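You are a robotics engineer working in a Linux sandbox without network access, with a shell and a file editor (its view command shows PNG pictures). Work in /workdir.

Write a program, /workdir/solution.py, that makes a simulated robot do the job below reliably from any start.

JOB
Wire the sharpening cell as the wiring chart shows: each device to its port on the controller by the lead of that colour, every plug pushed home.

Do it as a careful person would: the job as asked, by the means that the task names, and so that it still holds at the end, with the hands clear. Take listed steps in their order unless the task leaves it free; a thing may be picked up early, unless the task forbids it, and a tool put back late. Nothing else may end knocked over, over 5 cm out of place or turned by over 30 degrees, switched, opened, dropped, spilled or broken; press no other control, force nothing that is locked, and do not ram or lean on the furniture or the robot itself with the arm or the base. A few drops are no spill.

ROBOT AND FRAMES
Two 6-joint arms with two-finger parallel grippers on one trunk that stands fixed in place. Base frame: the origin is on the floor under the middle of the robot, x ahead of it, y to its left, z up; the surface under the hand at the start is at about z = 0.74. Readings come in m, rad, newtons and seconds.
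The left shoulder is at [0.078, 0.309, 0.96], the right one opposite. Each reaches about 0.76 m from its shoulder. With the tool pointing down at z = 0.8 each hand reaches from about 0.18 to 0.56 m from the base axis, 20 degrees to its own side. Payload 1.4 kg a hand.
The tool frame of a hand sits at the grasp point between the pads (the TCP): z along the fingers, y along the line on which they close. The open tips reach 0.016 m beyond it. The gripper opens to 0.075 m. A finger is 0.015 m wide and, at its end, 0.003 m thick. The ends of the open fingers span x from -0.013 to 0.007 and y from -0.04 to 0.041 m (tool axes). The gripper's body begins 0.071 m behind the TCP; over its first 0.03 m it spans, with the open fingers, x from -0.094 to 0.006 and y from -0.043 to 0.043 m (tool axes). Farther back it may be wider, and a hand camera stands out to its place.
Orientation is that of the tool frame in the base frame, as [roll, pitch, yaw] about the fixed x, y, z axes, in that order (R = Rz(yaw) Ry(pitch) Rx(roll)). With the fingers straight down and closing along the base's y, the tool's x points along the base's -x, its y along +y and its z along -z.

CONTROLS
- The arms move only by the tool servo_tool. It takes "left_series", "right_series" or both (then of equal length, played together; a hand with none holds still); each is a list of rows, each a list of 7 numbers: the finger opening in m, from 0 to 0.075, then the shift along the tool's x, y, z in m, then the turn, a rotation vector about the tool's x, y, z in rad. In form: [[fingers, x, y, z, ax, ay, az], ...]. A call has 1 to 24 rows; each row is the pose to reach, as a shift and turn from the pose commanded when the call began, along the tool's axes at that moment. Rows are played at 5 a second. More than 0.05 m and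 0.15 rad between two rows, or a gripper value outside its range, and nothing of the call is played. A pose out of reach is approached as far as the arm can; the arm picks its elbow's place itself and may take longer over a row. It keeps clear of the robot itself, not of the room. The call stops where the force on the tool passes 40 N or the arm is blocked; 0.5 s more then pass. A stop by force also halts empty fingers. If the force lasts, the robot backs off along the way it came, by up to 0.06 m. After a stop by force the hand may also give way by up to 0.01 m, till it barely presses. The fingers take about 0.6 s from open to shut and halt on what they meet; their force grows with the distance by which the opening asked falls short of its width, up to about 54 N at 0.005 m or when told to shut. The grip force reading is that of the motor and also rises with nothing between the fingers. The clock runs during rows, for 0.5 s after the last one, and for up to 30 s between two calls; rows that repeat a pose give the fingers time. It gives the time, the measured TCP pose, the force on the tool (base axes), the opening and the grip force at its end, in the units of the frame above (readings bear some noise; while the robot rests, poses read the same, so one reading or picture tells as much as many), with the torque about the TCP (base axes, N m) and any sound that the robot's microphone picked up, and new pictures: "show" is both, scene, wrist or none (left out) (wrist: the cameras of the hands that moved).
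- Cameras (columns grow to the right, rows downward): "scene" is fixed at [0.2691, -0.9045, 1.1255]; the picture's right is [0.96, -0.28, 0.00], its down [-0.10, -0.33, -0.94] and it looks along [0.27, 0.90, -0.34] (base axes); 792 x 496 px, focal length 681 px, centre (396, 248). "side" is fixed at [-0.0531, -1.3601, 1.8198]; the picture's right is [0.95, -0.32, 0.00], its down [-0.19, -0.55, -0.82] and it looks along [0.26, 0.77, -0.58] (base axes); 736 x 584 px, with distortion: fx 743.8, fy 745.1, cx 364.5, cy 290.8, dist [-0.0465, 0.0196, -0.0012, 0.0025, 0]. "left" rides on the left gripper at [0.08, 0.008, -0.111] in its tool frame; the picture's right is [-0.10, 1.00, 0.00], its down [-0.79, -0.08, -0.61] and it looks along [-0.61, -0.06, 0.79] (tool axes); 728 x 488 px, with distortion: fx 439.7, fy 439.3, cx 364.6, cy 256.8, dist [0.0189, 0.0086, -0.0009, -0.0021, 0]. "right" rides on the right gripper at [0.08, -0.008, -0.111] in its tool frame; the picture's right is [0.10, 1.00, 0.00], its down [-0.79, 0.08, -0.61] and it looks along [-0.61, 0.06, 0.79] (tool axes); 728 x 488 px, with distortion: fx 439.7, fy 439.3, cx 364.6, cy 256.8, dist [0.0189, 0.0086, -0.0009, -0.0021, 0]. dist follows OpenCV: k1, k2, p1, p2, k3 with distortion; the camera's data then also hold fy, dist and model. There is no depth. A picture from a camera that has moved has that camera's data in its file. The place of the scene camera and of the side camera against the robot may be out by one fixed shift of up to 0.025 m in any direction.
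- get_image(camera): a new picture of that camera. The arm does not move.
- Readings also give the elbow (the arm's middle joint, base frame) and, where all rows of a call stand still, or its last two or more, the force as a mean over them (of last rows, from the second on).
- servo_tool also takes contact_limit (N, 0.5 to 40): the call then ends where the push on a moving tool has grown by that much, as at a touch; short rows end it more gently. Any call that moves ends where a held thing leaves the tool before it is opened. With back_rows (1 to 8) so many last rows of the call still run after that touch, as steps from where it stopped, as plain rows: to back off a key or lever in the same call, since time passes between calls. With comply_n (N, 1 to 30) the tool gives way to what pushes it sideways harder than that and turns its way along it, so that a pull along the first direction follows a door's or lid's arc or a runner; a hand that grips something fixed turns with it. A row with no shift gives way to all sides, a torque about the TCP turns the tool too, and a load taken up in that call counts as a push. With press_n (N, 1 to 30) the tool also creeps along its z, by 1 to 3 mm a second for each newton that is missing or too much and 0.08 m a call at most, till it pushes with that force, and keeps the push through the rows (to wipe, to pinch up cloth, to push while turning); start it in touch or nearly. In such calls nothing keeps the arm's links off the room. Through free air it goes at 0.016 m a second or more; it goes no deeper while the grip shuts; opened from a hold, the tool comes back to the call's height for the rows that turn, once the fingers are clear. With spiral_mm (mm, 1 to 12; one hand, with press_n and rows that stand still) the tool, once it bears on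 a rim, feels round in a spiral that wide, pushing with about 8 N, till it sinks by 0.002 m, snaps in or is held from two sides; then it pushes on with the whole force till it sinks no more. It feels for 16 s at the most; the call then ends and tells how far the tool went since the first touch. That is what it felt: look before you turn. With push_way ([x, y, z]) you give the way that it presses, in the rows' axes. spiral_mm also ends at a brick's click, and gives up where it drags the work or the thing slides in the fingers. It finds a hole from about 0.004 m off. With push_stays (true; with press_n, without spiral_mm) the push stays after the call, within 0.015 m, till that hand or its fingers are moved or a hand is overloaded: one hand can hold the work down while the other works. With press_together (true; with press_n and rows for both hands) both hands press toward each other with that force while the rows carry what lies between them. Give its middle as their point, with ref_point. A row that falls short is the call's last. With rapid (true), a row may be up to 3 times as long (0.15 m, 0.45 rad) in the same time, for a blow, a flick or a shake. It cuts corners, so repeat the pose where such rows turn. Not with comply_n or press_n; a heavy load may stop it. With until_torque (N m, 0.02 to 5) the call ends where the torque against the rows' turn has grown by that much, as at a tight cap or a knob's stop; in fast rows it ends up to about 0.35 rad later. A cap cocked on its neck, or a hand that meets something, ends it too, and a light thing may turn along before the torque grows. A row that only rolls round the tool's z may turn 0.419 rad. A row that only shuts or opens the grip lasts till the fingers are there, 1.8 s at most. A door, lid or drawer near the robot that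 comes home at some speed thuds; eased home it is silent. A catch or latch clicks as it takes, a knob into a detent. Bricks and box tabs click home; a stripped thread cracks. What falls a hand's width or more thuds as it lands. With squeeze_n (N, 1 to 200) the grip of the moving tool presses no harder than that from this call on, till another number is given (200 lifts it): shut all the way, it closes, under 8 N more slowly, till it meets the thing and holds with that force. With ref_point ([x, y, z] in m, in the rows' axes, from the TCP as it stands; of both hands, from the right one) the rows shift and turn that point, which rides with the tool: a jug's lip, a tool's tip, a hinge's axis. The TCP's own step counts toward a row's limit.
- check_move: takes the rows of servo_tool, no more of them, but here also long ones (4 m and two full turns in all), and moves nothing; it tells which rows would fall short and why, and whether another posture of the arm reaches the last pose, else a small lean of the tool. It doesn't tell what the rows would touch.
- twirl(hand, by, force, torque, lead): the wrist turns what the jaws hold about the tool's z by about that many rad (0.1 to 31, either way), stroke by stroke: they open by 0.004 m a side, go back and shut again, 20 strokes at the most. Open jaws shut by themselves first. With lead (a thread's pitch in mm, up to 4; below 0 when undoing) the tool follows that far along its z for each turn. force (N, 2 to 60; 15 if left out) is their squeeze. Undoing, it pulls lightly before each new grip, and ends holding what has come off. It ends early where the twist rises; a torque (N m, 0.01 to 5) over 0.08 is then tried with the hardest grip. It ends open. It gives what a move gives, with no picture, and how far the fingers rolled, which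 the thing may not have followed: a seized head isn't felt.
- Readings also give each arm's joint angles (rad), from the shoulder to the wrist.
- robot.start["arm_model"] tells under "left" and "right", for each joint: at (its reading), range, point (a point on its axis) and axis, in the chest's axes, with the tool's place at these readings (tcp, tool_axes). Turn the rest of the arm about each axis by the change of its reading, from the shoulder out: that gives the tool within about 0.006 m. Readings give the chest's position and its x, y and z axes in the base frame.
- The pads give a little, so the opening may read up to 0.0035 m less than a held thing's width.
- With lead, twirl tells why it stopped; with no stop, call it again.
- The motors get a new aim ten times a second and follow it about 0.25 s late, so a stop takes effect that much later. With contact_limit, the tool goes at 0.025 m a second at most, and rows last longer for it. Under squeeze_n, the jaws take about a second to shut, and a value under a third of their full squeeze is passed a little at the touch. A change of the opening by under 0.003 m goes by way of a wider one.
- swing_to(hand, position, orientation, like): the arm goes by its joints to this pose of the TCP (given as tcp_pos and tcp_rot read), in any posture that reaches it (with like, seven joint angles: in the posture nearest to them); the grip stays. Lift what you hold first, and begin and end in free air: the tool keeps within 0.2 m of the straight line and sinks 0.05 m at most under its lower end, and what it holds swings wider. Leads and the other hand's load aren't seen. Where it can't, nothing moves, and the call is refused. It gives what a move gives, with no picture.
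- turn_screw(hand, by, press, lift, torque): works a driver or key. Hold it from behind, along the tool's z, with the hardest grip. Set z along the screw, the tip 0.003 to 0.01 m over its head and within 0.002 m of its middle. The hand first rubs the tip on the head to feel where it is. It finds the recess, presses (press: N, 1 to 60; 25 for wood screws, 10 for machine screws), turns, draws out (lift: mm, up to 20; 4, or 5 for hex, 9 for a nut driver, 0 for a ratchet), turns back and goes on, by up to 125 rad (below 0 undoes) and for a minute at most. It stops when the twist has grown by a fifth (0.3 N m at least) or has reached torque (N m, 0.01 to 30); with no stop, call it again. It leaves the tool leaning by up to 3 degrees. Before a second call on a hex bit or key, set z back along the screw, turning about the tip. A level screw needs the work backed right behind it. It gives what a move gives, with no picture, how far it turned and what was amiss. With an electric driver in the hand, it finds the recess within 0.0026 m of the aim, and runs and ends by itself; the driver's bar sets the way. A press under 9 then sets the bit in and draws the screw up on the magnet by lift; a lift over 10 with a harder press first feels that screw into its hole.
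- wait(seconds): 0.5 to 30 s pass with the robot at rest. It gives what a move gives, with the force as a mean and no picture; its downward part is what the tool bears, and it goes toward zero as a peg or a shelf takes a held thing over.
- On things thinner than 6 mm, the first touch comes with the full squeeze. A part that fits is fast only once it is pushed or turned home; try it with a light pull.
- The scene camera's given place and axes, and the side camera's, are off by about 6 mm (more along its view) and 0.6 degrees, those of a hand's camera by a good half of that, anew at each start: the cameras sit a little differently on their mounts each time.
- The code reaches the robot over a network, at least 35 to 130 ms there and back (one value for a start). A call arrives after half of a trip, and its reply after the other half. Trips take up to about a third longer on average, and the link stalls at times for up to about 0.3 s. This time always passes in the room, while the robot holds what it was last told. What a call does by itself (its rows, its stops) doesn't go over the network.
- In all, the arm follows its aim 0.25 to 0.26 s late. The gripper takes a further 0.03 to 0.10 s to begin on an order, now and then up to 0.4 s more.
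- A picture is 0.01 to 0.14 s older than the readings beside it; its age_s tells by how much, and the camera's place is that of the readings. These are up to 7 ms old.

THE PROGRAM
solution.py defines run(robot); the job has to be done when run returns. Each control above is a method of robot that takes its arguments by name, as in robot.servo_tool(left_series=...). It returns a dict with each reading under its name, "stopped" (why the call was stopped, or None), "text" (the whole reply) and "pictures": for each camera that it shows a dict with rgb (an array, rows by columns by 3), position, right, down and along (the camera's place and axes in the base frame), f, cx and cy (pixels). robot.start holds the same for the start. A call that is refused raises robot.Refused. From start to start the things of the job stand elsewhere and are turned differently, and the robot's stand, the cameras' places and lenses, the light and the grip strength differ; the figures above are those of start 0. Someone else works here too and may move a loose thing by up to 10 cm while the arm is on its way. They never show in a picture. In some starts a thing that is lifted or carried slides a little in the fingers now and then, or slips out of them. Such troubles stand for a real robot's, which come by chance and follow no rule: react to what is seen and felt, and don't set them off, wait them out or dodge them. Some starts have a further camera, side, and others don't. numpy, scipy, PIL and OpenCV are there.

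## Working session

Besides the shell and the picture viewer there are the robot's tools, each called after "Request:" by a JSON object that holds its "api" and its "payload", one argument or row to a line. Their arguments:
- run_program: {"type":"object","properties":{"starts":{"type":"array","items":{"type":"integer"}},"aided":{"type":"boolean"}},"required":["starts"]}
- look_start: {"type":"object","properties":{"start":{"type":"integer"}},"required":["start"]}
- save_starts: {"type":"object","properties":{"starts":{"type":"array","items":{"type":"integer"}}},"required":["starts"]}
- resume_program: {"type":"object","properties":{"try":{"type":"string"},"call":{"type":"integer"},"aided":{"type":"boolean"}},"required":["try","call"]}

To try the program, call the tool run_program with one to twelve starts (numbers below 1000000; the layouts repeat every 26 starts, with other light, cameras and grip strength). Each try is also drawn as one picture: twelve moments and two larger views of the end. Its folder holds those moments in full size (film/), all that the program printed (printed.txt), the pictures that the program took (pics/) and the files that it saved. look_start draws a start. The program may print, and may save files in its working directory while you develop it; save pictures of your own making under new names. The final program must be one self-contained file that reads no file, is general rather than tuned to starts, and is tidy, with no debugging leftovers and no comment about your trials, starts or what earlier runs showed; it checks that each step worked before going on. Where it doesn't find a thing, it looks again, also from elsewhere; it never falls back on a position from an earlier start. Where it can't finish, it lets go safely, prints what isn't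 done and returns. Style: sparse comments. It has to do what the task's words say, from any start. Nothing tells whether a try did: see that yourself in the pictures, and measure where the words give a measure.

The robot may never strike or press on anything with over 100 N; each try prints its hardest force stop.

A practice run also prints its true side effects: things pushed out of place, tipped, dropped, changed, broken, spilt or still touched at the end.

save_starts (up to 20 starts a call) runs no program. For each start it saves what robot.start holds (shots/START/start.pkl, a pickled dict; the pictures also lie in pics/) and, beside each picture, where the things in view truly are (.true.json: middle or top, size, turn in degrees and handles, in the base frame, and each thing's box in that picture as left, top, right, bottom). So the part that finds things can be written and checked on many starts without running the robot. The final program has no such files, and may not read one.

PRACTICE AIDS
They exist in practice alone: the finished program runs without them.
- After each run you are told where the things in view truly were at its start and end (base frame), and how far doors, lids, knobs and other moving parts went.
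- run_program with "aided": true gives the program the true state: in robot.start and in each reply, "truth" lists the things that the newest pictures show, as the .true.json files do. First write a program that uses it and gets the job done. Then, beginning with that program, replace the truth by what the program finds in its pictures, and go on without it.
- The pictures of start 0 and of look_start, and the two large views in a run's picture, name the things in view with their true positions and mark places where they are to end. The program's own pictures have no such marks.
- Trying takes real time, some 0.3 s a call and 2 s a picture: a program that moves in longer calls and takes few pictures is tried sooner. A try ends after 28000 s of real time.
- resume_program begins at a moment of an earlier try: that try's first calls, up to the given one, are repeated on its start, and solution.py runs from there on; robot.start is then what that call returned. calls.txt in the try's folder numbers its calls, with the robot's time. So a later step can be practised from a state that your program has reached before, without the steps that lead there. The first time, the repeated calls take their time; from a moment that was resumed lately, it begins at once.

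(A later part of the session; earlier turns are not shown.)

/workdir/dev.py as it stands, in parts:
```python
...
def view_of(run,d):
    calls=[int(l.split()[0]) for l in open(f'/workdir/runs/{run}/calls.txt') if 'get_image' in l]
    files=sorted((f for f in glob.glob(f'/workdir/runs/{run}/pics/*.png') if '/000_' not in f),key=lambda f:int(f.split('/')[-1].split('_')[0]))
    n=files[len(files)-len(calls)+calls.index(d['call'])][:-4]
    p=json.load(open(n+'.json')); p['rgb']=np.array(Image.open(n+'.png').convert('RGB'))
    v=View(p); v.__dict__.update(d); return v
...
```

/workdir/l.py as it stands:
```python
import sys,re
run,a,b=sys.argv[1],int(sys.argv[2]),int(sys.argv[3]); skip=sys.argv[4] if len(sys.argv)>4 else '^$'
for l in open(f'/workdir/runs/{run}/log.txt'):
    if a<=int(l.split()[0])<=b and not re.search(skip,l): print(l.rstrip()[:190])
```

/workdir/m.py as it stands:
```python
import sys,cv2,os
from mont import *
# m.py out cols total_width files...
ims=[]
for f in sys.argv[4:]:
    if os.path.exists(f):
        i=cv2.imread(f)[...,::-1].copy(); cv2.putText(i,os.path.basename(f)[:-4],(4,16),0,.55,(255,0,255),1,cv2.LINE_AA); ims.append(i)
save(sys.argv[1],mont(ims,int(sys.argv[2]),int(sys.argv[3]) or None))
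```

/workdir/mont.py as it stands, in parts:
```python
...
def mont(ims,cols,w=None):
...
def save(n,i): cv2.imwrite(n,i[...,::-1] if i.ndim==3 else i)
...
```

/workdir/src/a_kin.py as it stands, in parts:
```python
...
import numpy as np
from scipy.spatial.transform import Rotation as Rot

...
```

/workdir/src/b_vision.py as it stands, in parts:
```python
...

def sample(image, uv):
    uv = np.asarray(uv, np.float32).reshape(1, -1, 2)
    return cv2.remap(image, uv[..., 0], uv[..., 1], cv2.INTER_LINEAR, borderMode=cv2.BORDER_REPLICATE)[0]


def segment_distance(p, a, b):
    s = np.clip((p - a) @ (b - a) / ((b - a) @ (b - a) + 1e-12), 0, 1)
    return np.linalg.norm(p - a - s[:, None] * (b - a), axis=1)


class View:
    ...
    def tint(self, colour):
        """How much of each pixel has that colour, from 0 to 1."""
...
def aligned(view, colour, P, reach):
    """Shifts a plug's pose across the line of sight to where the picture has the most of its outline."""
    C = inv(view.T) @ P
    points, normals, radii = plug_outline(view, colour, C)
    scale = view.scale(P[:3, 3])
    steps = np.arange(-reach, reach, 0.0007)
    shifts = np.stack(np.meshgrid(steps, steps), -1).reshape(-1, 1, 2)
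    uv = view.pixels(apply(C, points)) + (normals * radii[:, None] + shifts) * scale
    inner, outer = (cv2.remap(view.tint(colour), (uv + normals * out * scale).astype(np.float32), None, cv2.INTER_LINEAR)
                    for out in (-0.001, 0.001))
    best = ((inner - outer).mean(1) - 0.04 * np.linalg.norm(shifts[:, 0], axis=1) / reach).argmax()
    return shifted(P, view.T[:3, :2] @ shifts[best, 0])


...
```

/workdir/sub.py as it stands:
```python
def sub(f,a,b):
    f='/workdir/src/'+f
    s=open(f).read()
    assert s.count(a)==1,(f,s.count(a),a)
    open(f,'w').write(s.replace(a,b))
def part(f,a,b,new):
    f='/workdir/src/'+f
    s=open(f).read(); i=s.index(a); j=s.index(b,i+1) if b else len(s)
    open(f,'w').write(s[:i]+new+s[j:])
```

```bash
cd /workdir && python3 - <<'E'
from sub import *
part('b_vision.py',"def sample(","def segment_distance",'''def sample(image, uv):
    return map_coordinates(image, np.moveaxis(uv, -1, 0)[::-1], np.float32, order=1, mode='nearest')


''')
sub('b_vision.py','''    inner, outer = (cv2.remap(view.tint(colour), (uv + normals * out * scale).astype(np.float32), None, cv2.INTER_LINEAR)
                    for out in (-0.001, 0.001))''','''    inner, outer = (sample(view.tint(colour), uv + normals * out * scale) for out in (-0.001, 0.001))''')
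sub('a_kin.py',"from scipy.spatial","from scipy.ndimage import map_coordinates\nfrom scipy.spatial")
E
grep -E "order|SETBACK|RETAKE|DONE|NOT SEATED|END|recover|!  *[A-Z]|stopped|slid|lay down" runs/029*/log.txt | cut -c10-200; python3 l.py 029_start1 0 1200 "in hand|fit|again|aim|touch|shut|find|low |take|hole|at \(" | cut -c1-170
```

```text
start1/log.txt:  33 order ['green', 'red', 'yellow', 'blue'] {('yellow', 'blue'), ('blue', 'yellow')} {'red': 2, 'yellow': 2, 'green': 2, 'blue': 2}
start1/log.txt: 103    ! servo_tool stopped in row 3 (left hand): the arm was blocked; the commanded pose is now the measured one {}
start1/log.txt: 104    ! servo_tool stopped in row 9 (left hand): the arm was blocked; the commanded pose is now the measured one {'heard': 'snap'}
start1/log.txt: 105    ! servo_tool stopped in row 7 (left hand): the arm was blocked; the commanded pose is now the measured one {}
start1/log.txt: 110 DONE green lamp
start1/log.txt: 137 SETBACK green the fingers do not get down to the green plug
start1/log.txt: 149 SETBACK green the green plug is no longer where it was
start1/log.txt: 448 DONE green 2
start1/log.txt: 575 DONE red relay
start1/log.txt: 661 DONE red MOTOR
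start1/log.txt: 757 DONE yellow sensor
start1/log.txt: 777 SETBACK yellow the fingers do not get down to the yellow plug
start1/log.txt: 874 DONE yellow 3
start1/log.txt: 985 DONE blue camera
start1/log.txt:1052 in hand: slid? 0.91 [phi 20.2 psi 90 s -12.6 off -5.1 y -1.2]
start1/log.txt:1099 DONE blue CAM
start1/log.txt:1109 END {'servo_tool': 1418.2, 'cpu': 63, 'sim': 1449.1, 'wall': 1597, 'get_image': 121.3}
start12/log.txt:  33 order ['green', 'yellow', 'blue', 'red'] set() {'red': 1, 'yellow': 2, 'green': 2, 'blue': 2}
start12/log.txt:  70 in hand: slid? 0.59 [phi -164.9 psi -90 s 12.4 off 1.4 y 0.3]
start12/log.txt: 132 DONE green lamp
start12/log.txt: 208 DONE green 2
start12/log.txt: 277 DONE yellow sensor
start12/log.txt: 285 SETBACK yellow the yellow plug is out of reach
start12/log.txt: 319 SETBACK yellow the fingers do not get down to the yellow plug
start12/log.txt: 331 SETBACK yellow the yellow plug is no longer where it was
start2/log.txt:  33 order ['yellow', 'green', 'blue', 'red'] {('yellow', 'green'), ('yellow', 'blue')} {'red': 2, 'yellow': 2, 'green': 2, 'blue': 2}
start2/log.txt: 106 DONE yellow sensor
start2/log.txt: 135 SETBACK yellow the fingers do not get down to the yellow plug
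start2/log.txt: 150 SETBACK yellow the yellow plug is no longer where it was
start2/log.txt: 175 SETBACK yellow the yellow plug is not between the fingers
start2/log.txt: 209 SETBACK yellow the fingers do not get down to the yellow plug
start2/log.txt: 286 DONE green lamp
start2/log.txt: 309 in hand: slid? 0.25 [phi 121.3 psi 45 s 11.8 off 1.9 y -0.2]
start2/log.txt: 387 DONE green 2
start2/log.txt: 487 DONE blue camera
start2/log.txt: 503 SETBACK blue the blue plug is not between the fingers
  28 survey (0.407 -0.031) ['right', 'left'] 12
  33 order ['green', 'red', 'yellow', 'blue'] {('yellow', 'blue'), ('blue', 'yellow')} {'red': 2, 'yellow': 2, 'green': 2, 'blue': 2}
  38 plan green lamp 4.83 (0.603 -0.168 0.747) (-0.897 0.443 0.000) right front
  48 meet right 5.41 (0.542 -0.121 0.914) (-0.432 -0.876 -0.214) [phi 40.0 psi 90 s -5.5 off -0.0 y 0.0] q2 1.27 1.21
  67 insert green lamp left 3.01 q2 0.87
  80 lower -0.1,0.4,4.1 -1.7,-2.4,7.7 -0.3,0.7,0.7 1.8,-2.5,0.6 2.2,-3.1,0.8 2.3,-3.1,0.8 2.2,-3.1,0.8 2.1,-3.2,0.7 1.9,-3.0,0.7 2.4,-2.9,0.6 TRUE (1.1 -2.4 1.1) tilt 2 y
 100 lower 0.5,-0.0,4.6 -2.1,-0.6,4.6 4.7,0.7,5.0 1.4,-1.3,2.4 0.5,-0.4,1.9 -4.1,0.4,0.6 3.5,0.2,1.7 1.5,-1.6,1.5 1.1,-1.1,-0.9 0.2,0.1,-1.6 -0.5,0.1,-1.0 0.7,-1.6,-0.7 0
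 103    ! servo_tool stopped in row 3 (left hand): the arm was blocked; the commanded pose is now the measured one {}
 104    ! servo_tool stopped in row 9 (left hand): the arm was blocked; the commanded pose is now the measured one {'heard': 'snap'}
 105    ! servo_tool stopped in row 7 (left hand): the arm was blocked; the commanded pose is now the measured one {}
 107 push 4:-1.9 8:-4.0 11:-9.6 14:-13.7 relaxed -13.34 True TRUE (1.7 -2.6 0.9) tilt 4 yaw -59.0
 110 DONE green lamp
 116 plan green 2 9.95 (0.589 -0.140 0.747) (0.102 0.995 0.000) right front
 137 SETBACK green the fingers do not get down to the green plug
 146 plan green 2 10.92 (0.588 -0.139 0.747) (0.060 0.998 0.000) right rear
 149 SETBACK green the green plug is no longer where it was
 158 plan green 2 11.56 (0.590 -0.139 0.747) (0.063 0.998 0.000) right front
 180 meet right 2.94 (0.403 -0.097 0.930) (-0.663 -0.730 -0.166) [phi 25.0 psi 90 s -5.5 off 0.0 y 0.0] q2 1.82 1.22
 212 insert green 2 left 0.10 q2 1.65
 234 lower 2.5,-2.0,5.3 2.5,-1.9,5.3 2.5,-2.0,4.8 2.5,-2.0,4.7 2.5,-2.0,4.7 2.5,-1.9,4.7 2.4,-1.9,4.6 2.4,-1.9,4.6 2.3,-1.9,4.4 0.6,-1.5,2.0 0.8,-1.4,2.1 0.6,-1.1,0.8 1.3
 253 lower 4.8,-4.2,6.3 4.7,-4.5,6.4 5.1,-4.3,7.1 2.6,-2.4,2.0 2.5,-2.5,1.9 2.5,-2.3,0.4 2.5,-2.3,0.4 2.6,-2.4,0.5 2.5,-2.4,0.4 2.6,-2.4,0.4 2.6,-2.4,0.4 2.7,-2.4,0.4 2.7
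 259 push 4:-0.0 8:-0.5 11:-1.0 14:-1.4 relaxed 0.45 False TRUE (2.8 2.2 1.7) tilt 2 yaw -110.0
 275 lower 3.6,-5.5,6.6 4.2,-4.2,6.6 4.6,-4.2,7.3 3.7,-3.4,4.4 3.8,-3.4,4.5 3.7,-3.4,4.4 3.7,-3.4,4.3 3.6,-3.4,4.2 3.6,-3.4,4.1 3.7,-3.4,4.0 3.6,-3.4,4.0 TRUE (2.1 1.8 1.
 281 push 4:0.2 8:-0.5 11:-0.8 14:-1.3 relaxed 0.31 False TRUE (3.0 2.4 1.5) tilt 2 yaw -110.0
 296 lower 1.7,-2.1,6.0 1.3,-1.4,3.3 1.6,-1.2,0.2 1.6,-1.2,0.1 1.7,-1.2,-0.1 1.7,-1.3,-0.2 1.8,-1.4,-0.2 1.8,-1.4,-0.2 1.9,-1.4,-0.1 1.9,-1.4,-0.1 TRUE (2.1 1.2 1.1) tilt
 302 push 4:-0.1 8:-0.8 11:-1.1 14:-1.4 relaxed 0.08337 False TRUE (3.2 3.0 1.3) tilt 2 yaw -111.0
 303 insert green 2 left 0.23 q2 1.27
 320 lower 11.1,-31.3,7.8 9.5,-31.0,8.8 6.0,-32.9,6.8 8.2,-31.7,8.3 10.1,-31.1,7.7 10.1,-31.0,7.6 10.1,-30.9,7.6 10.1,-30.9,7.6 10.2,-30.8,7.5 10.3,-30.9,7.5 TRUE (3.5 2.
 343 lower 10.2,-20.9,7.5 10.6,-20.8,7.4 6.5,-22.6,5.9 10.1,-21.5,8.4 10.2,-20.8,6.3 9.5,-20.5,2.7 9.7,-19.9,2.8 9.7,-20.0,2.5 10.7,-20.0,2.6 10.6,-20.0,-0.1 7.0,-21.6,-1
 352 push 4:-6.7 8:-7.2 11:-7.6 14:-8.0 17:-9.2 20:-10.6 24:-12.7 relaxed -6.62 False TRUE (4.1 1.0 1.3) tilt 5 yaw -52.0
 370 lower 9.4,-19.7,5.1 6.9,-21.1,3.5 8.5,-20.2,3.5 8.6,-19.8,2.1 8.8,-19.8,2.2 8.6,-19.9,0.4 9.0,-19.6,0.6 9.3,-19.2,0.5 8.9,-19.2,-1.7 6.7,-20.6,-3.0 8.1,-19.4,-2.4 9.
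 379 push 4:-6.9 8:-7.3 11:-7.8 14:-8.2 17:-8.8 20:-10.6 24:-14.2 relaxed -6.73 False TRUE (4.0 1.0 1.2) tilt 4 yaw -51.0
 400 lower 9.7,-21.2,7.2 9.7,-21.2,7.2 7.4,-22.3,5.8 8.6,-22.1,6.4 9.5,-21.8,5.6 9.6,-21.7,3.2 10.0,-21.3,3.5 8.8,-20.7,0.1 9.5,-20.6,0.4 9.6,-20.2,-0.5 9.1,-20.3,-2.2 7.
 409 push 4:-6.8 8:-7.6 11:-7.9 14:-8.6 17:-9.1 20:-10.7 24:-13.5 relaxed -6.74 False TRUE (4.7 1.4 1.2) tilt 4 yaw -51.0
 410 insert green 2 left 0.35 q2 1.56
 421 lower -0.1,1.1,3.8 2.4,-1.7,4.1 1.3,-0.4,0.5 1.2,-0.4,0.4 1.1,-0.3,0.4 1.0,-0.5,0.4 TRUE (1.7 1.8 0.9) tilt 3 yaw -170.0
 438 lower 0.5,0.4,3.7 0.9,1.0,3.2 1.7,2.2,3.0 1.4,-0.6,2.8 0.6,-0.2,0.7 2.0,1.9,0.3 2.2,1.3,0.4 -0.3,-0.4,-1.4 0.1,-0.1,-2.0 0.1,-0.4,-2.0 0.2,-0.0,-2.3 -0.1,-0.2,-2.3 -
 442    ! servo_tool None {'heard': 'snap'}
 445 push 4:-5.7 8:-8.8 11:-10.6 14:-14.7 relaxed -13.41 True TRUE (2.2 1.6 0.5) tilt 3 yaw -171.0
 448 DONE green 2
 453 plan red relay 4.40 (0.556 -0.276 0.747) (-0.997 -0.081 0.000) right rear
 478 meet right 1.96 (0.489 -0.243 0.923) (-0.520 0.627 0.581) [phi -150.0 psi 90 s 11.5 off -0.0 y 0.0] q2 1.48 1.27
 497 meet left 4.13 (0.462 -0.234 0.936) (-0.114 0.984 0.139) [phi 35.0 psi 180 s -5.5 off 0.0 y 0.0] q2 1.60 1.58
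 534 insert red relay right 0.85 q2 2.50
 549 lower -1.4,1.2,3.8 -1.0,1.4,1.6 0.9,0.5,1.4 1.2,0.4,1.3 3.4,0.2,1.8 3.8,-0.7,1.8 4.0,-0.5,1.9 4.0,-0.5,1.8 4.0,-0.5,1.8 TRUE (0.7 1.0 1.8) tilt 2 yaw -110.0
 566 lower -0.2,1.8,3.1 -0.6,1.3,-0.1 0.4,-0.5,-0.9 0.4,0.1,-1.1 0.5,0.1,-2.0 0.4,0.2,-2.1 0.5,-0.0,-2.6 0.3,-0.2,-3.4 0.4,0.2,-3.4 0.4,0.2,-3.7 0.3,-0.2,-3.8 TRUE (0.1 1
 569    ! servo_tool None {'heard': 'snap'}
 572 push 4:-5.0 8:-6.6 11:-10.4 relaxed -8.78 True TRUE (-0.2 0.4 2.1) tilt 4 yaw -109.0
 575 DONE red relay
 580 plan red MOTOR 10.02 (0.561 -0.453 0.747) (0.222 -0.975 0.000) right front
 606 meet right 3.53 (0.448 -0.202 0.950) (0.985 0.152 -0.081) [phi 30.0 psi -90 s -7.5 off -0.0 y 0.0] q2 1.33 1.36
 625 insert red MOTOR left 0.47 q2 1.19
 636 lower 0.1,1.2,3.4 1.3,-0.0,2.9 1.0,0.1,1.9 1.1,0.1,1.9 1.2,-0.0,1.9 1.4,0.1,1.9 TRUE (-0.1 1.0 1.9) tilt 3 yaw -130.0
 652 lower -0.6,0.8,2.7 0.5,0.2,3.0 0.8,-0.7,1.2 0.2,0.5,-0.0 0.4,0.3,-0.1 0.3,0.3,-0.3 0.2,0.3,-0.8 0.2,0.3,-0.8 -0.1,0.1,-1.1 0.2,0.4,-1.3 TRUE (0.6 1.2 1.7) tilt 3 yaw
 655    ! servo_tool None {'heard': 'snap'}
 658 push 4:-2.6 8:-5.7 11:-10.2 relaxed -8.16 True TRUE (1.8 1.2 2.7) tilt 3 yaw -130.0
 661 DONE red MOTOR
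 691 meet right 2.82 (0.496 -0.034 0.904) (-0.419 -0.861 -0.289) [phi 25.0 psi 90 s -5.5 off 0.0 y 0.0] q2 1.58 1.27
 733 lower 0.2,0.1,4.3 -0.2,0.6,2.8 -0.7,0.7,1.2 -0.7,0.7,1.1 -0.7,0.7,1.1 -0.5,0.7,1.1 TRUE (1.4 0.6 1.6) tilt 1 yaw -10.0
 748 lower -0.6,0.2,5.5 0.0,0.1,5.9 1.4,-0.2,5.4 -0.1,0.1,2.3 0.1,-0.2,1.4 -0.3,0.6,0.5 -0.6,-0.2,0.2 -0.1,-0.2,0.0 0.1,0.1,-0.1 TRUE (1.1 0.9 2.3) tilt 1 yaw -10.0
 751    ! servo_tool None {'heard': 'snap'}
 754 push 4:-2.9 8:-8.2 11:-13.4 relaxed -13.09 True TRUE (1.4 0.5 1.3) tilt 1 yaw -10.0
 807 meet right 2.01 (0.445 -0.040 0.921) (0.167 -0.934 -0.317) [phi 25.0 psi 90 s -7.5 off 0.0 y 0.0] q2 1.26 2.21
 848 lower -1.2,2.1,3.1 -1.0,1.4,2.5 -0.9,1.4,2.5 -0.8,1.5,2.5 -0.9,1.4,2.4 -0.8,1.4,2.5 -0.7,1.3,2.5 TRUE (-0.6 1.5 3.0) tilt 1 yaw 70.0
 865 lower 0.2,0.2,2.2 0.3,0.0,1.8 -0.2,-0.3,1.0 0.6,-0.4,0.4 0.2,0.1,-0.5 0.4,0.2,-0.6 0.0,0.6,-1.1 -0.4,0.6,-1.8 -0.4,0.6,-2.0 -0.4,0.6,-2.2 -0.4,0.6,-2.3 TRUE (-0.2 1.
 868    ! servo_tool None {'heard': 'snap'}
 871 push 4:-4.3 8:-8.3 11:-14.1 relaxed -13.25 True TRUE (0.5 2.0 2.7) tilt 1 yaw 71.0
 879 plan blue camera 5.75 (0.524 0.217 0.751) (0.462 0.796 -0.390) left rear
 895 meet left 3.17 (0.487 0.147 0.913) (0.752 -0.616 0.233) [phi -120.0 psi -90 s 11.0 off 0.0 y 0.0] q2 1.89 1.44
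 919 meet right 4.84 (0.462 0.121 0.918) (0.399 -0.872 -0.285) [phi 20.0 psi 0 s -5.0 off -0.0 y 0.0] q2 1.23 2.46
 948 insert blue camera left 1.16 q2 1.89
 959 lower -1.5,0.7,4.4 -0.3,1.1,3.9 -0.2,-0.2,2.6 0.4,-0.1,1.8 0.7,0.1,1.7 0.6,-0.1,1.5 0.6,-0.1,1.4 TRUE (5.1 -1.5 1.4) tilt 2 yaw -179.0
 976 lower -0.1,0.5,5.3 -0.9,0.8,2.2 0.3,0.4,0.6 0.0,0.2,-0.2 0.1,0.2,-0.4 0.3,-1.4,-1.2 0.4,-1.3,-1.4 0.3,-0.9,-1.4 0.5,-0.8,-1.5 0.5,-0.8,-1.8 0.3,-0.9,-1.8 0.4,-0.7,-2
 979    ! servo_tool None {'heard': 'snap'}
 982 push 4:-2.6 8:-4.5 11:-9.1 relaxed -9.01 True TRUE (4.5 -0.6 1.4) tilt 2 yaw -179.0
 985 DONE blue camera
1000 plan blue CAM 8.17 (0.534 0.134 0.745) (0.966 0.260 0.000) left front
1016 meet left 1.81 (0.430 0.144 0.953) (0.994 0.049 -0.094) [phi 20.0 psi 90 s -5.0 off -0.0 y 0.0] q2 1.37 1.85
1052 insert blue CAM right 0.10 q2 1.19
1068 lower -1.8,1.0,4.6 -0.9,1.6,4.4 -0.5,0.6,2.9 -0.2,0.8,2.8 1.2,2.3,2.7 1.6,1.8,2.7 1.3,1.6,2.6 1.3,1.6,2.7 1.3,1.5,2.5 TRUE (-3.3 1.8 2.5) tilt 2 yaw 0.0
1090 lower 0.6,0.1,4.2 0.2,0.4,3.4 0.2,0.5,3.1 -0.7,-0.5,1.2 -0.6,-0.6,1.0 -0.5,-0.6,0.6 -0.5,-0.6,0.6 -0.6,-0.7,0.5 -0.8,-0.9,-0.3 -0.7,-0.8,-0.2 -0.7,-0.9,-0.4 -0.7,-0.
1093    ! servo_tool None {'heard': 'snap'}
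1096 push 4:-1.7 8:-4.9 11:-10.8 relaxed -7.87 True TRUE (-1.6 1.1 3.6) tilt 2 yaw 0.0
1099 DONE blue CAM
1103 stands camera (-0.745 -0.454 0.004) tilt 2.15 1.00 0 TRUE (2.8 -0.2 -1.0) tilt 1 yaw -179.0
1103 stands sensor (-1.3 -0.3 -0.1) tilt 2.54 1.00 0 TRUE (2.2 -0.1 -0.6) tilt 0 yaw -12.0
1105 stands CAM (0.248 0.693 0.215) tilt 4.37 0.97 0.02857 TRUE (3.9 0.8 -0.8) tilt 1 yaw 0.0
1105 stands 2 (1.7 -0.1 0.3) tilt 5.21 1.00 0 TRUE (5.2 -0.0 -0.2) tilt 1 yaw -167.0
1105 stands 3 (1.8 0.2 0.1) tilt 2.94 1.00 0 TRUE (5.4 0.3 -0.4) tilt 0 yaw 70.0
1105 stands MOTOR (2.3 -1.0 0.2) tilt 3.80 1.00 0 TRUE (7.0 -0.9 0.2) tilt 2 yaw -130.0
1108 stands lamp (2.1 1.1 0.2) tilt 3.51 1.00 0 TRUE (5.2 1.3 -0.2) tilt 1 yaw -60.0
1108 stands relay (3.5 1.3 0.4) tilt 5.78 1.00 0 TRUE (6.8 1.4 0.4) tilt 2 yaw -109.0
1109 END {'servo_tool': 1418.2, 'cpu': 63, 'sim': 1449.1, 'wall': 1597, 'get_image': 121.3}
```

```bash
cd /workdir && python3 l.py 029_start1 110 305 | cut -c1-210; R=runs/029_start1; python3 m.py tmp/m.png 4 1800 $(ls $R/d01[1-6]*.jpg | head -16)
```

```text
 110 DONE green lamp
 114 find green 0 right [] 1 TRUE [0.587, -0.139, 0.747] t90 y176.0 z[0.74, 0.754] [0.405, -0.23, 0.782] t1 y-60.0 z[0.756, 0.807]
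 116   fit 1.01 (0.587 -0.140 0.749) (0.102 0.993 -0.064) (-0.989 -0.131)
 116 find green 1 right ['(0.589 -0.140 0.747)'] 1 TRUE [0.587, -0.139, 0.747] t90 y176.0 z[0.74, 0.754] [0.405, -0.23, 0.782] t1 y-60.0 z[0.756, 0.807]
 116 plan green 2 9.95 (0.589 -0.140 0.747) (0.102 0.995 0.000) right front
 116 aim 4.12 [phi -80.0 psi 15 s 11.5 off -4.9 y 1.3] skew 4.878e-17 tilt -15.00 q2 1.13
 119   again 1.01 (0.588 -0.142 0.750) (0.067 0.998 0.015) (-0.991 -0.135)
 119 aim 4.07 [phi -85.0 psi 15 s 11.5 off -4.5 y 1.2] skew -2.414e-16 tilt -15.00 q2 1.05
 126 low (-0.842 0.610 0.376) 1.00 0 TRUE (0.966 0.831 -0.085) tilt 90 yaw 176.0
 137 touch (1.0 2.0 8.9)
 137 SETBACK green the fingers do not get down to the green plug
 143 find green 0 right [] 1 TRUE [0.588, -0.139, 0.747] t90 y176.0 z[0.74, 0.755] [0.405, -0.23, 0.782] t1 y-60.0 z[0.756, 0.807]
 146   fit 1.00 (0.587 -0.141 0.750) (0.059 0.998 0.018) (-0.988 -0.152)
 146 find green 1 right ['(0.588 -0.139 0.747)'] 0 TRUE [0.588, -0.139, 0.747] t90 y176.0 z[0.74, 0.755] [0.405, -0.23, 0.782] t1 y-60.0 z[0.756, 0.807]
 146 plan green 2 10.92 (0.588 -0.139 0.747) (0.060 0.998 0.000) right rear
 146 aim 5.09 [phi 70.0 psi 180 s -7.5 off 1.5 y -0.0] skew -6.602e-17 tilt -7.017e-15 q2 0.91
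 149 SETBACK green the green plug is no longer where it was
 155 find green 0 right [] 1 TRUE [0.588, -0.139, 0.747] t90 y176.0 z[0.74, 0.755] [0.405, -0.23, 0.782] t1 y-60.0 z[0.756, 0.807]
 158   fit 1.01 (0.589 -0.141 0.751) (0.063 0.998 0.016) (-0.987 -0.159)
 158 find green 1 right ['(0.590 -0.139 0.747)'] 0 TRUE [0.588, -0.139, 0.747] t90 y176.0 z[0.74, 0.755] [0.405, -0.23, 0.782] t1 y-60.0 z[0.756, 0.807]
 158 plan green 2 11.56 (0.590 -0.139 0.747) (0.063 0.998 0.000) right front
 158 aim 5.73 [phi 110.0 psi -165 s 11.5 off 5.7 y -4.1] skew 13.00 tilt 14.61 q2 1.04
 161   again 1.00 (0.589 -0.141 0.746) (0.096 0.994 -0.059) (-0.973 -0.225)
 161 aim 4.70 [phi 110.0 psi 180 s 11.5 off 4.1 y -3.5] skew 13.00 tilt 12.68 q2 0.94
 166 low (0.7 -2.1 -0.2) 0.86 0.14 TRUE (1.4 -0.0 0.3) tilt 90 yaw 176.0
 177 touch (-0.3 4.2 -0.9)
 178 shut right [phi 109.3 psi -180 s 15.7 off 3.3 y -3.9] 0.0121 None
 180 in hand right [phi 109.3 psi -180 s 15.7 off 3.4 y -0.0] -> [phi 111.8 psi 180 s 15.3 off 3.9 y 0.3] 0.89 0.0121 TRUE (1.2 1.0 -1.3) tilt 90 yaw -171.0
 180 meet right 2.94 (0.403 -0.097 0.930) (-0.663 -0.730 -0.166) [phi 25.0 psi 90 s -5.5 off 0.0 y 0.0] q2 1.82 1.22
 183 in hand right [phi 111.8 psi 180 s 15.3 off 3.9 y 0.3] -> [phi 111.8 psi 180 s 15.4 off 3.8 y 0.1] 0.89 0.0121 TRUE (3.4 1.3 1.7) tilt 81 yaw -65.0
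 191 take (-3.4 -0.9 -1.8) 2.92 0.59 0 TRUE (7.3 2.8 2.3) tilt 81 yaw -66.0
 198 take (-0.453 -0.953 0.722) 0.57 0.57 0 TRUE (7.7 1.7 2.8) tilt 81 yaw -66.0
 206 at (0.4 -1.5 0.8) giver moved 0.60
 207 shut left [phi 25.1 psi 90 s -6.4 off 0.0 y -1.5] 0.0119 None
 212 in hand left [phi 25.1 psi 90 s -6.4 off 0.0 y 0.0] -> [phi 25.1 psi 90 s -7.3 off 0.0 y -0.3] 0.77 0.0119 TRUE (7.0 0.8 1.3) tilt 80 yaw -67.0
 212 insert green 2 left 0.10 q2 1.65
 215 in hand left [phi 25.1 psi 90 s -7.3 off 0.0 y -0.3] -> [phi 25.2 psi 90 s -7.1 off 0.2 y -0.1] 0.87 0.0118 TRUE (3.0 -0.1 0.3) tilt 1 yaw -111.0
 215 hole True 18 (0.809 -0.875)
 234 lower 2.5,-2.0,5.3 2.5,-1.9,5.3 2.5,-2.0,4.8 2.5,-2.0,4.7 2.5,-2.0,4.7 2.5,-1.9,4.7 2.4,-1.9,4.6 2.4,-1.9,4.6 2.3,-1.9,4.4 0.6,-1.5,2.0 0.8,-1.4,2.1 0.6,-1.1,0.8 1.3,-1.1,0.7 1.3,-1.1,0
 235 in hand left [phi 25.2 psi 90 s -7.1 off 0.2 y -0.1] -> [phi 25.2 psi 90 s -7.1 off 0.2 y -0.1] 0.87 0.0118 TRUE (1.4 1.1 1.2) tilt 1 yaw -112.0
 235 hole True 18 (1.5 -0.0)
 253 lower 4.8,-4.2,6.3 4.7,-4.5,6.4 5.1,-4.3,7.1 2.6,-2.4,2.0 2.5,-2.5,1.9 2.5,-2.3,0.4 2.5,-2.3,0.4 2.6,-2.4,0.5 2.5,-2.4,0.4 2.6,-2.4,0.4 2.6,-2.4,0.4 2.7,-2.4,0.4 2.7,-2.4,0.4 TRUE (2.9 
 259 push 4:-0.0 8:-0.5 11:-1.0 14:-1.4 relaxed 0.45 False TRUE (2.8 2.2 1.7) tilt 2 yaw -110.0
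 275 lower 3.6,-5.5,6.6 4.2,-4.2,6.6 4.6,-4.2,7.3 3.7,-3.4,4.4 3.8,-3.4,4.5 3.7,-3.4,4.4 3.7,-3.4,4.3 3.6,-3.4,4.2 3.6,-3.4,4.1 3.7,-3.4,4.0 3.6,-3.4,4.0 TRUE (2.1 1.8 1.3) tilt 1 yaw -110.0
 281 push 4:0.2 8:-0.5 11:-0.8 14:-1.3 relaxed 0.31 False TRUE (3.0 2.4 1.5) tilt 2 yaw -110.0
 296 lower 1.7,-2.1,6.0 1.3,-1.4,3.3 1.6,-1.2,0.2 1.6,-1.2,0.1 1.7,-1.2,-0.1 1.7,-1.3,-0.2 1.8,-1.4,-0.2 1.8,-1.4,-0.2 1.9,-1.4,-0.1 1.9,-1.4,-0.1 TRUE (2.1 1.2 1.1) tilt 1 yaw -111.0
 302 push 4:-0.1 8:-0.8 11:-1.1 14:-1.4 relaxed 0.08337 False TRUE (3.2 3.0 1.3) tilt 2 yaw -111.0
 303 insert green 2 left 0.23 q2 1.27
```

View /workdir/tmp/m.png

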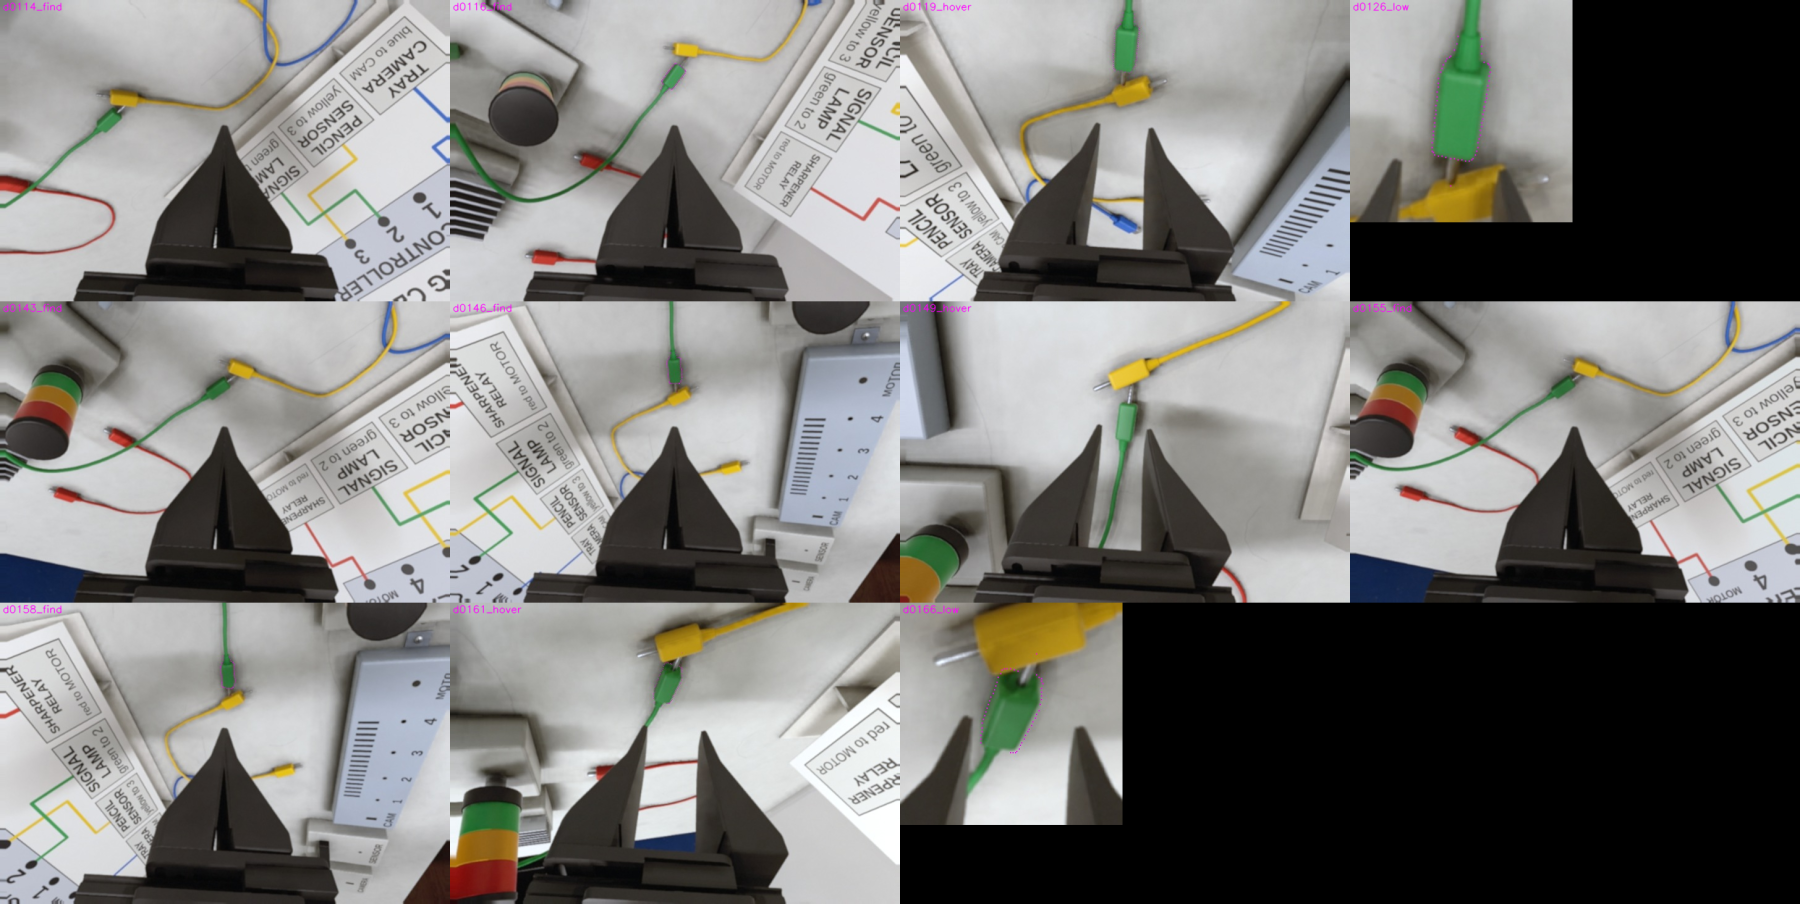

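```bash
cd /workdir && cat > pics.py <<'E'
import sys,glob,cv2
from mont import *
# pics.py run cols width call...
run=sys.argv[1]
calls=[int(l.split()[0]) for l in open(f'/workdir/runs/{run}/calls.txt') if 'get_image' in l]
files=sorted((f for f in glob.glob(f'/workdir/runs/{run}/pics/*.png') if '/000_' not in f),key=lambda f:int(f.split('/')[-1].split('_')[0]))
files=files[len(files)-len(calls):]; o=[]
for a in sys.argv[4:]:
    lo,_,hi=a.partition('-')
    for c,f in zip(calls,files):
        if int(lo)<=c<=int(hi or lo):
            i=cv2.imread(f)[...,::-1].copy(); cv2.putText(i,'%d %s'%(c,f.split('_')[-1][:-4]),(4,26),0,.9,(255,0,255),2,cv2.LINE_AA); o.append(i)
save('/workdir/tmp/m.png',mont(o,int(sys.argv[2]),int(sys.argv[3])))
E
python3 pics.py 029_start1 3 1800 183-425; ls runs/029_start1/film
```

```text
00_0s.png
01_48s.png
02_97s.png
03_139s.png
04_225s.png
05_346s.png
06_527s.png
07_689s.png
08_849s.png
09_995s.png
10_1232s.png
11_1449s.png
```

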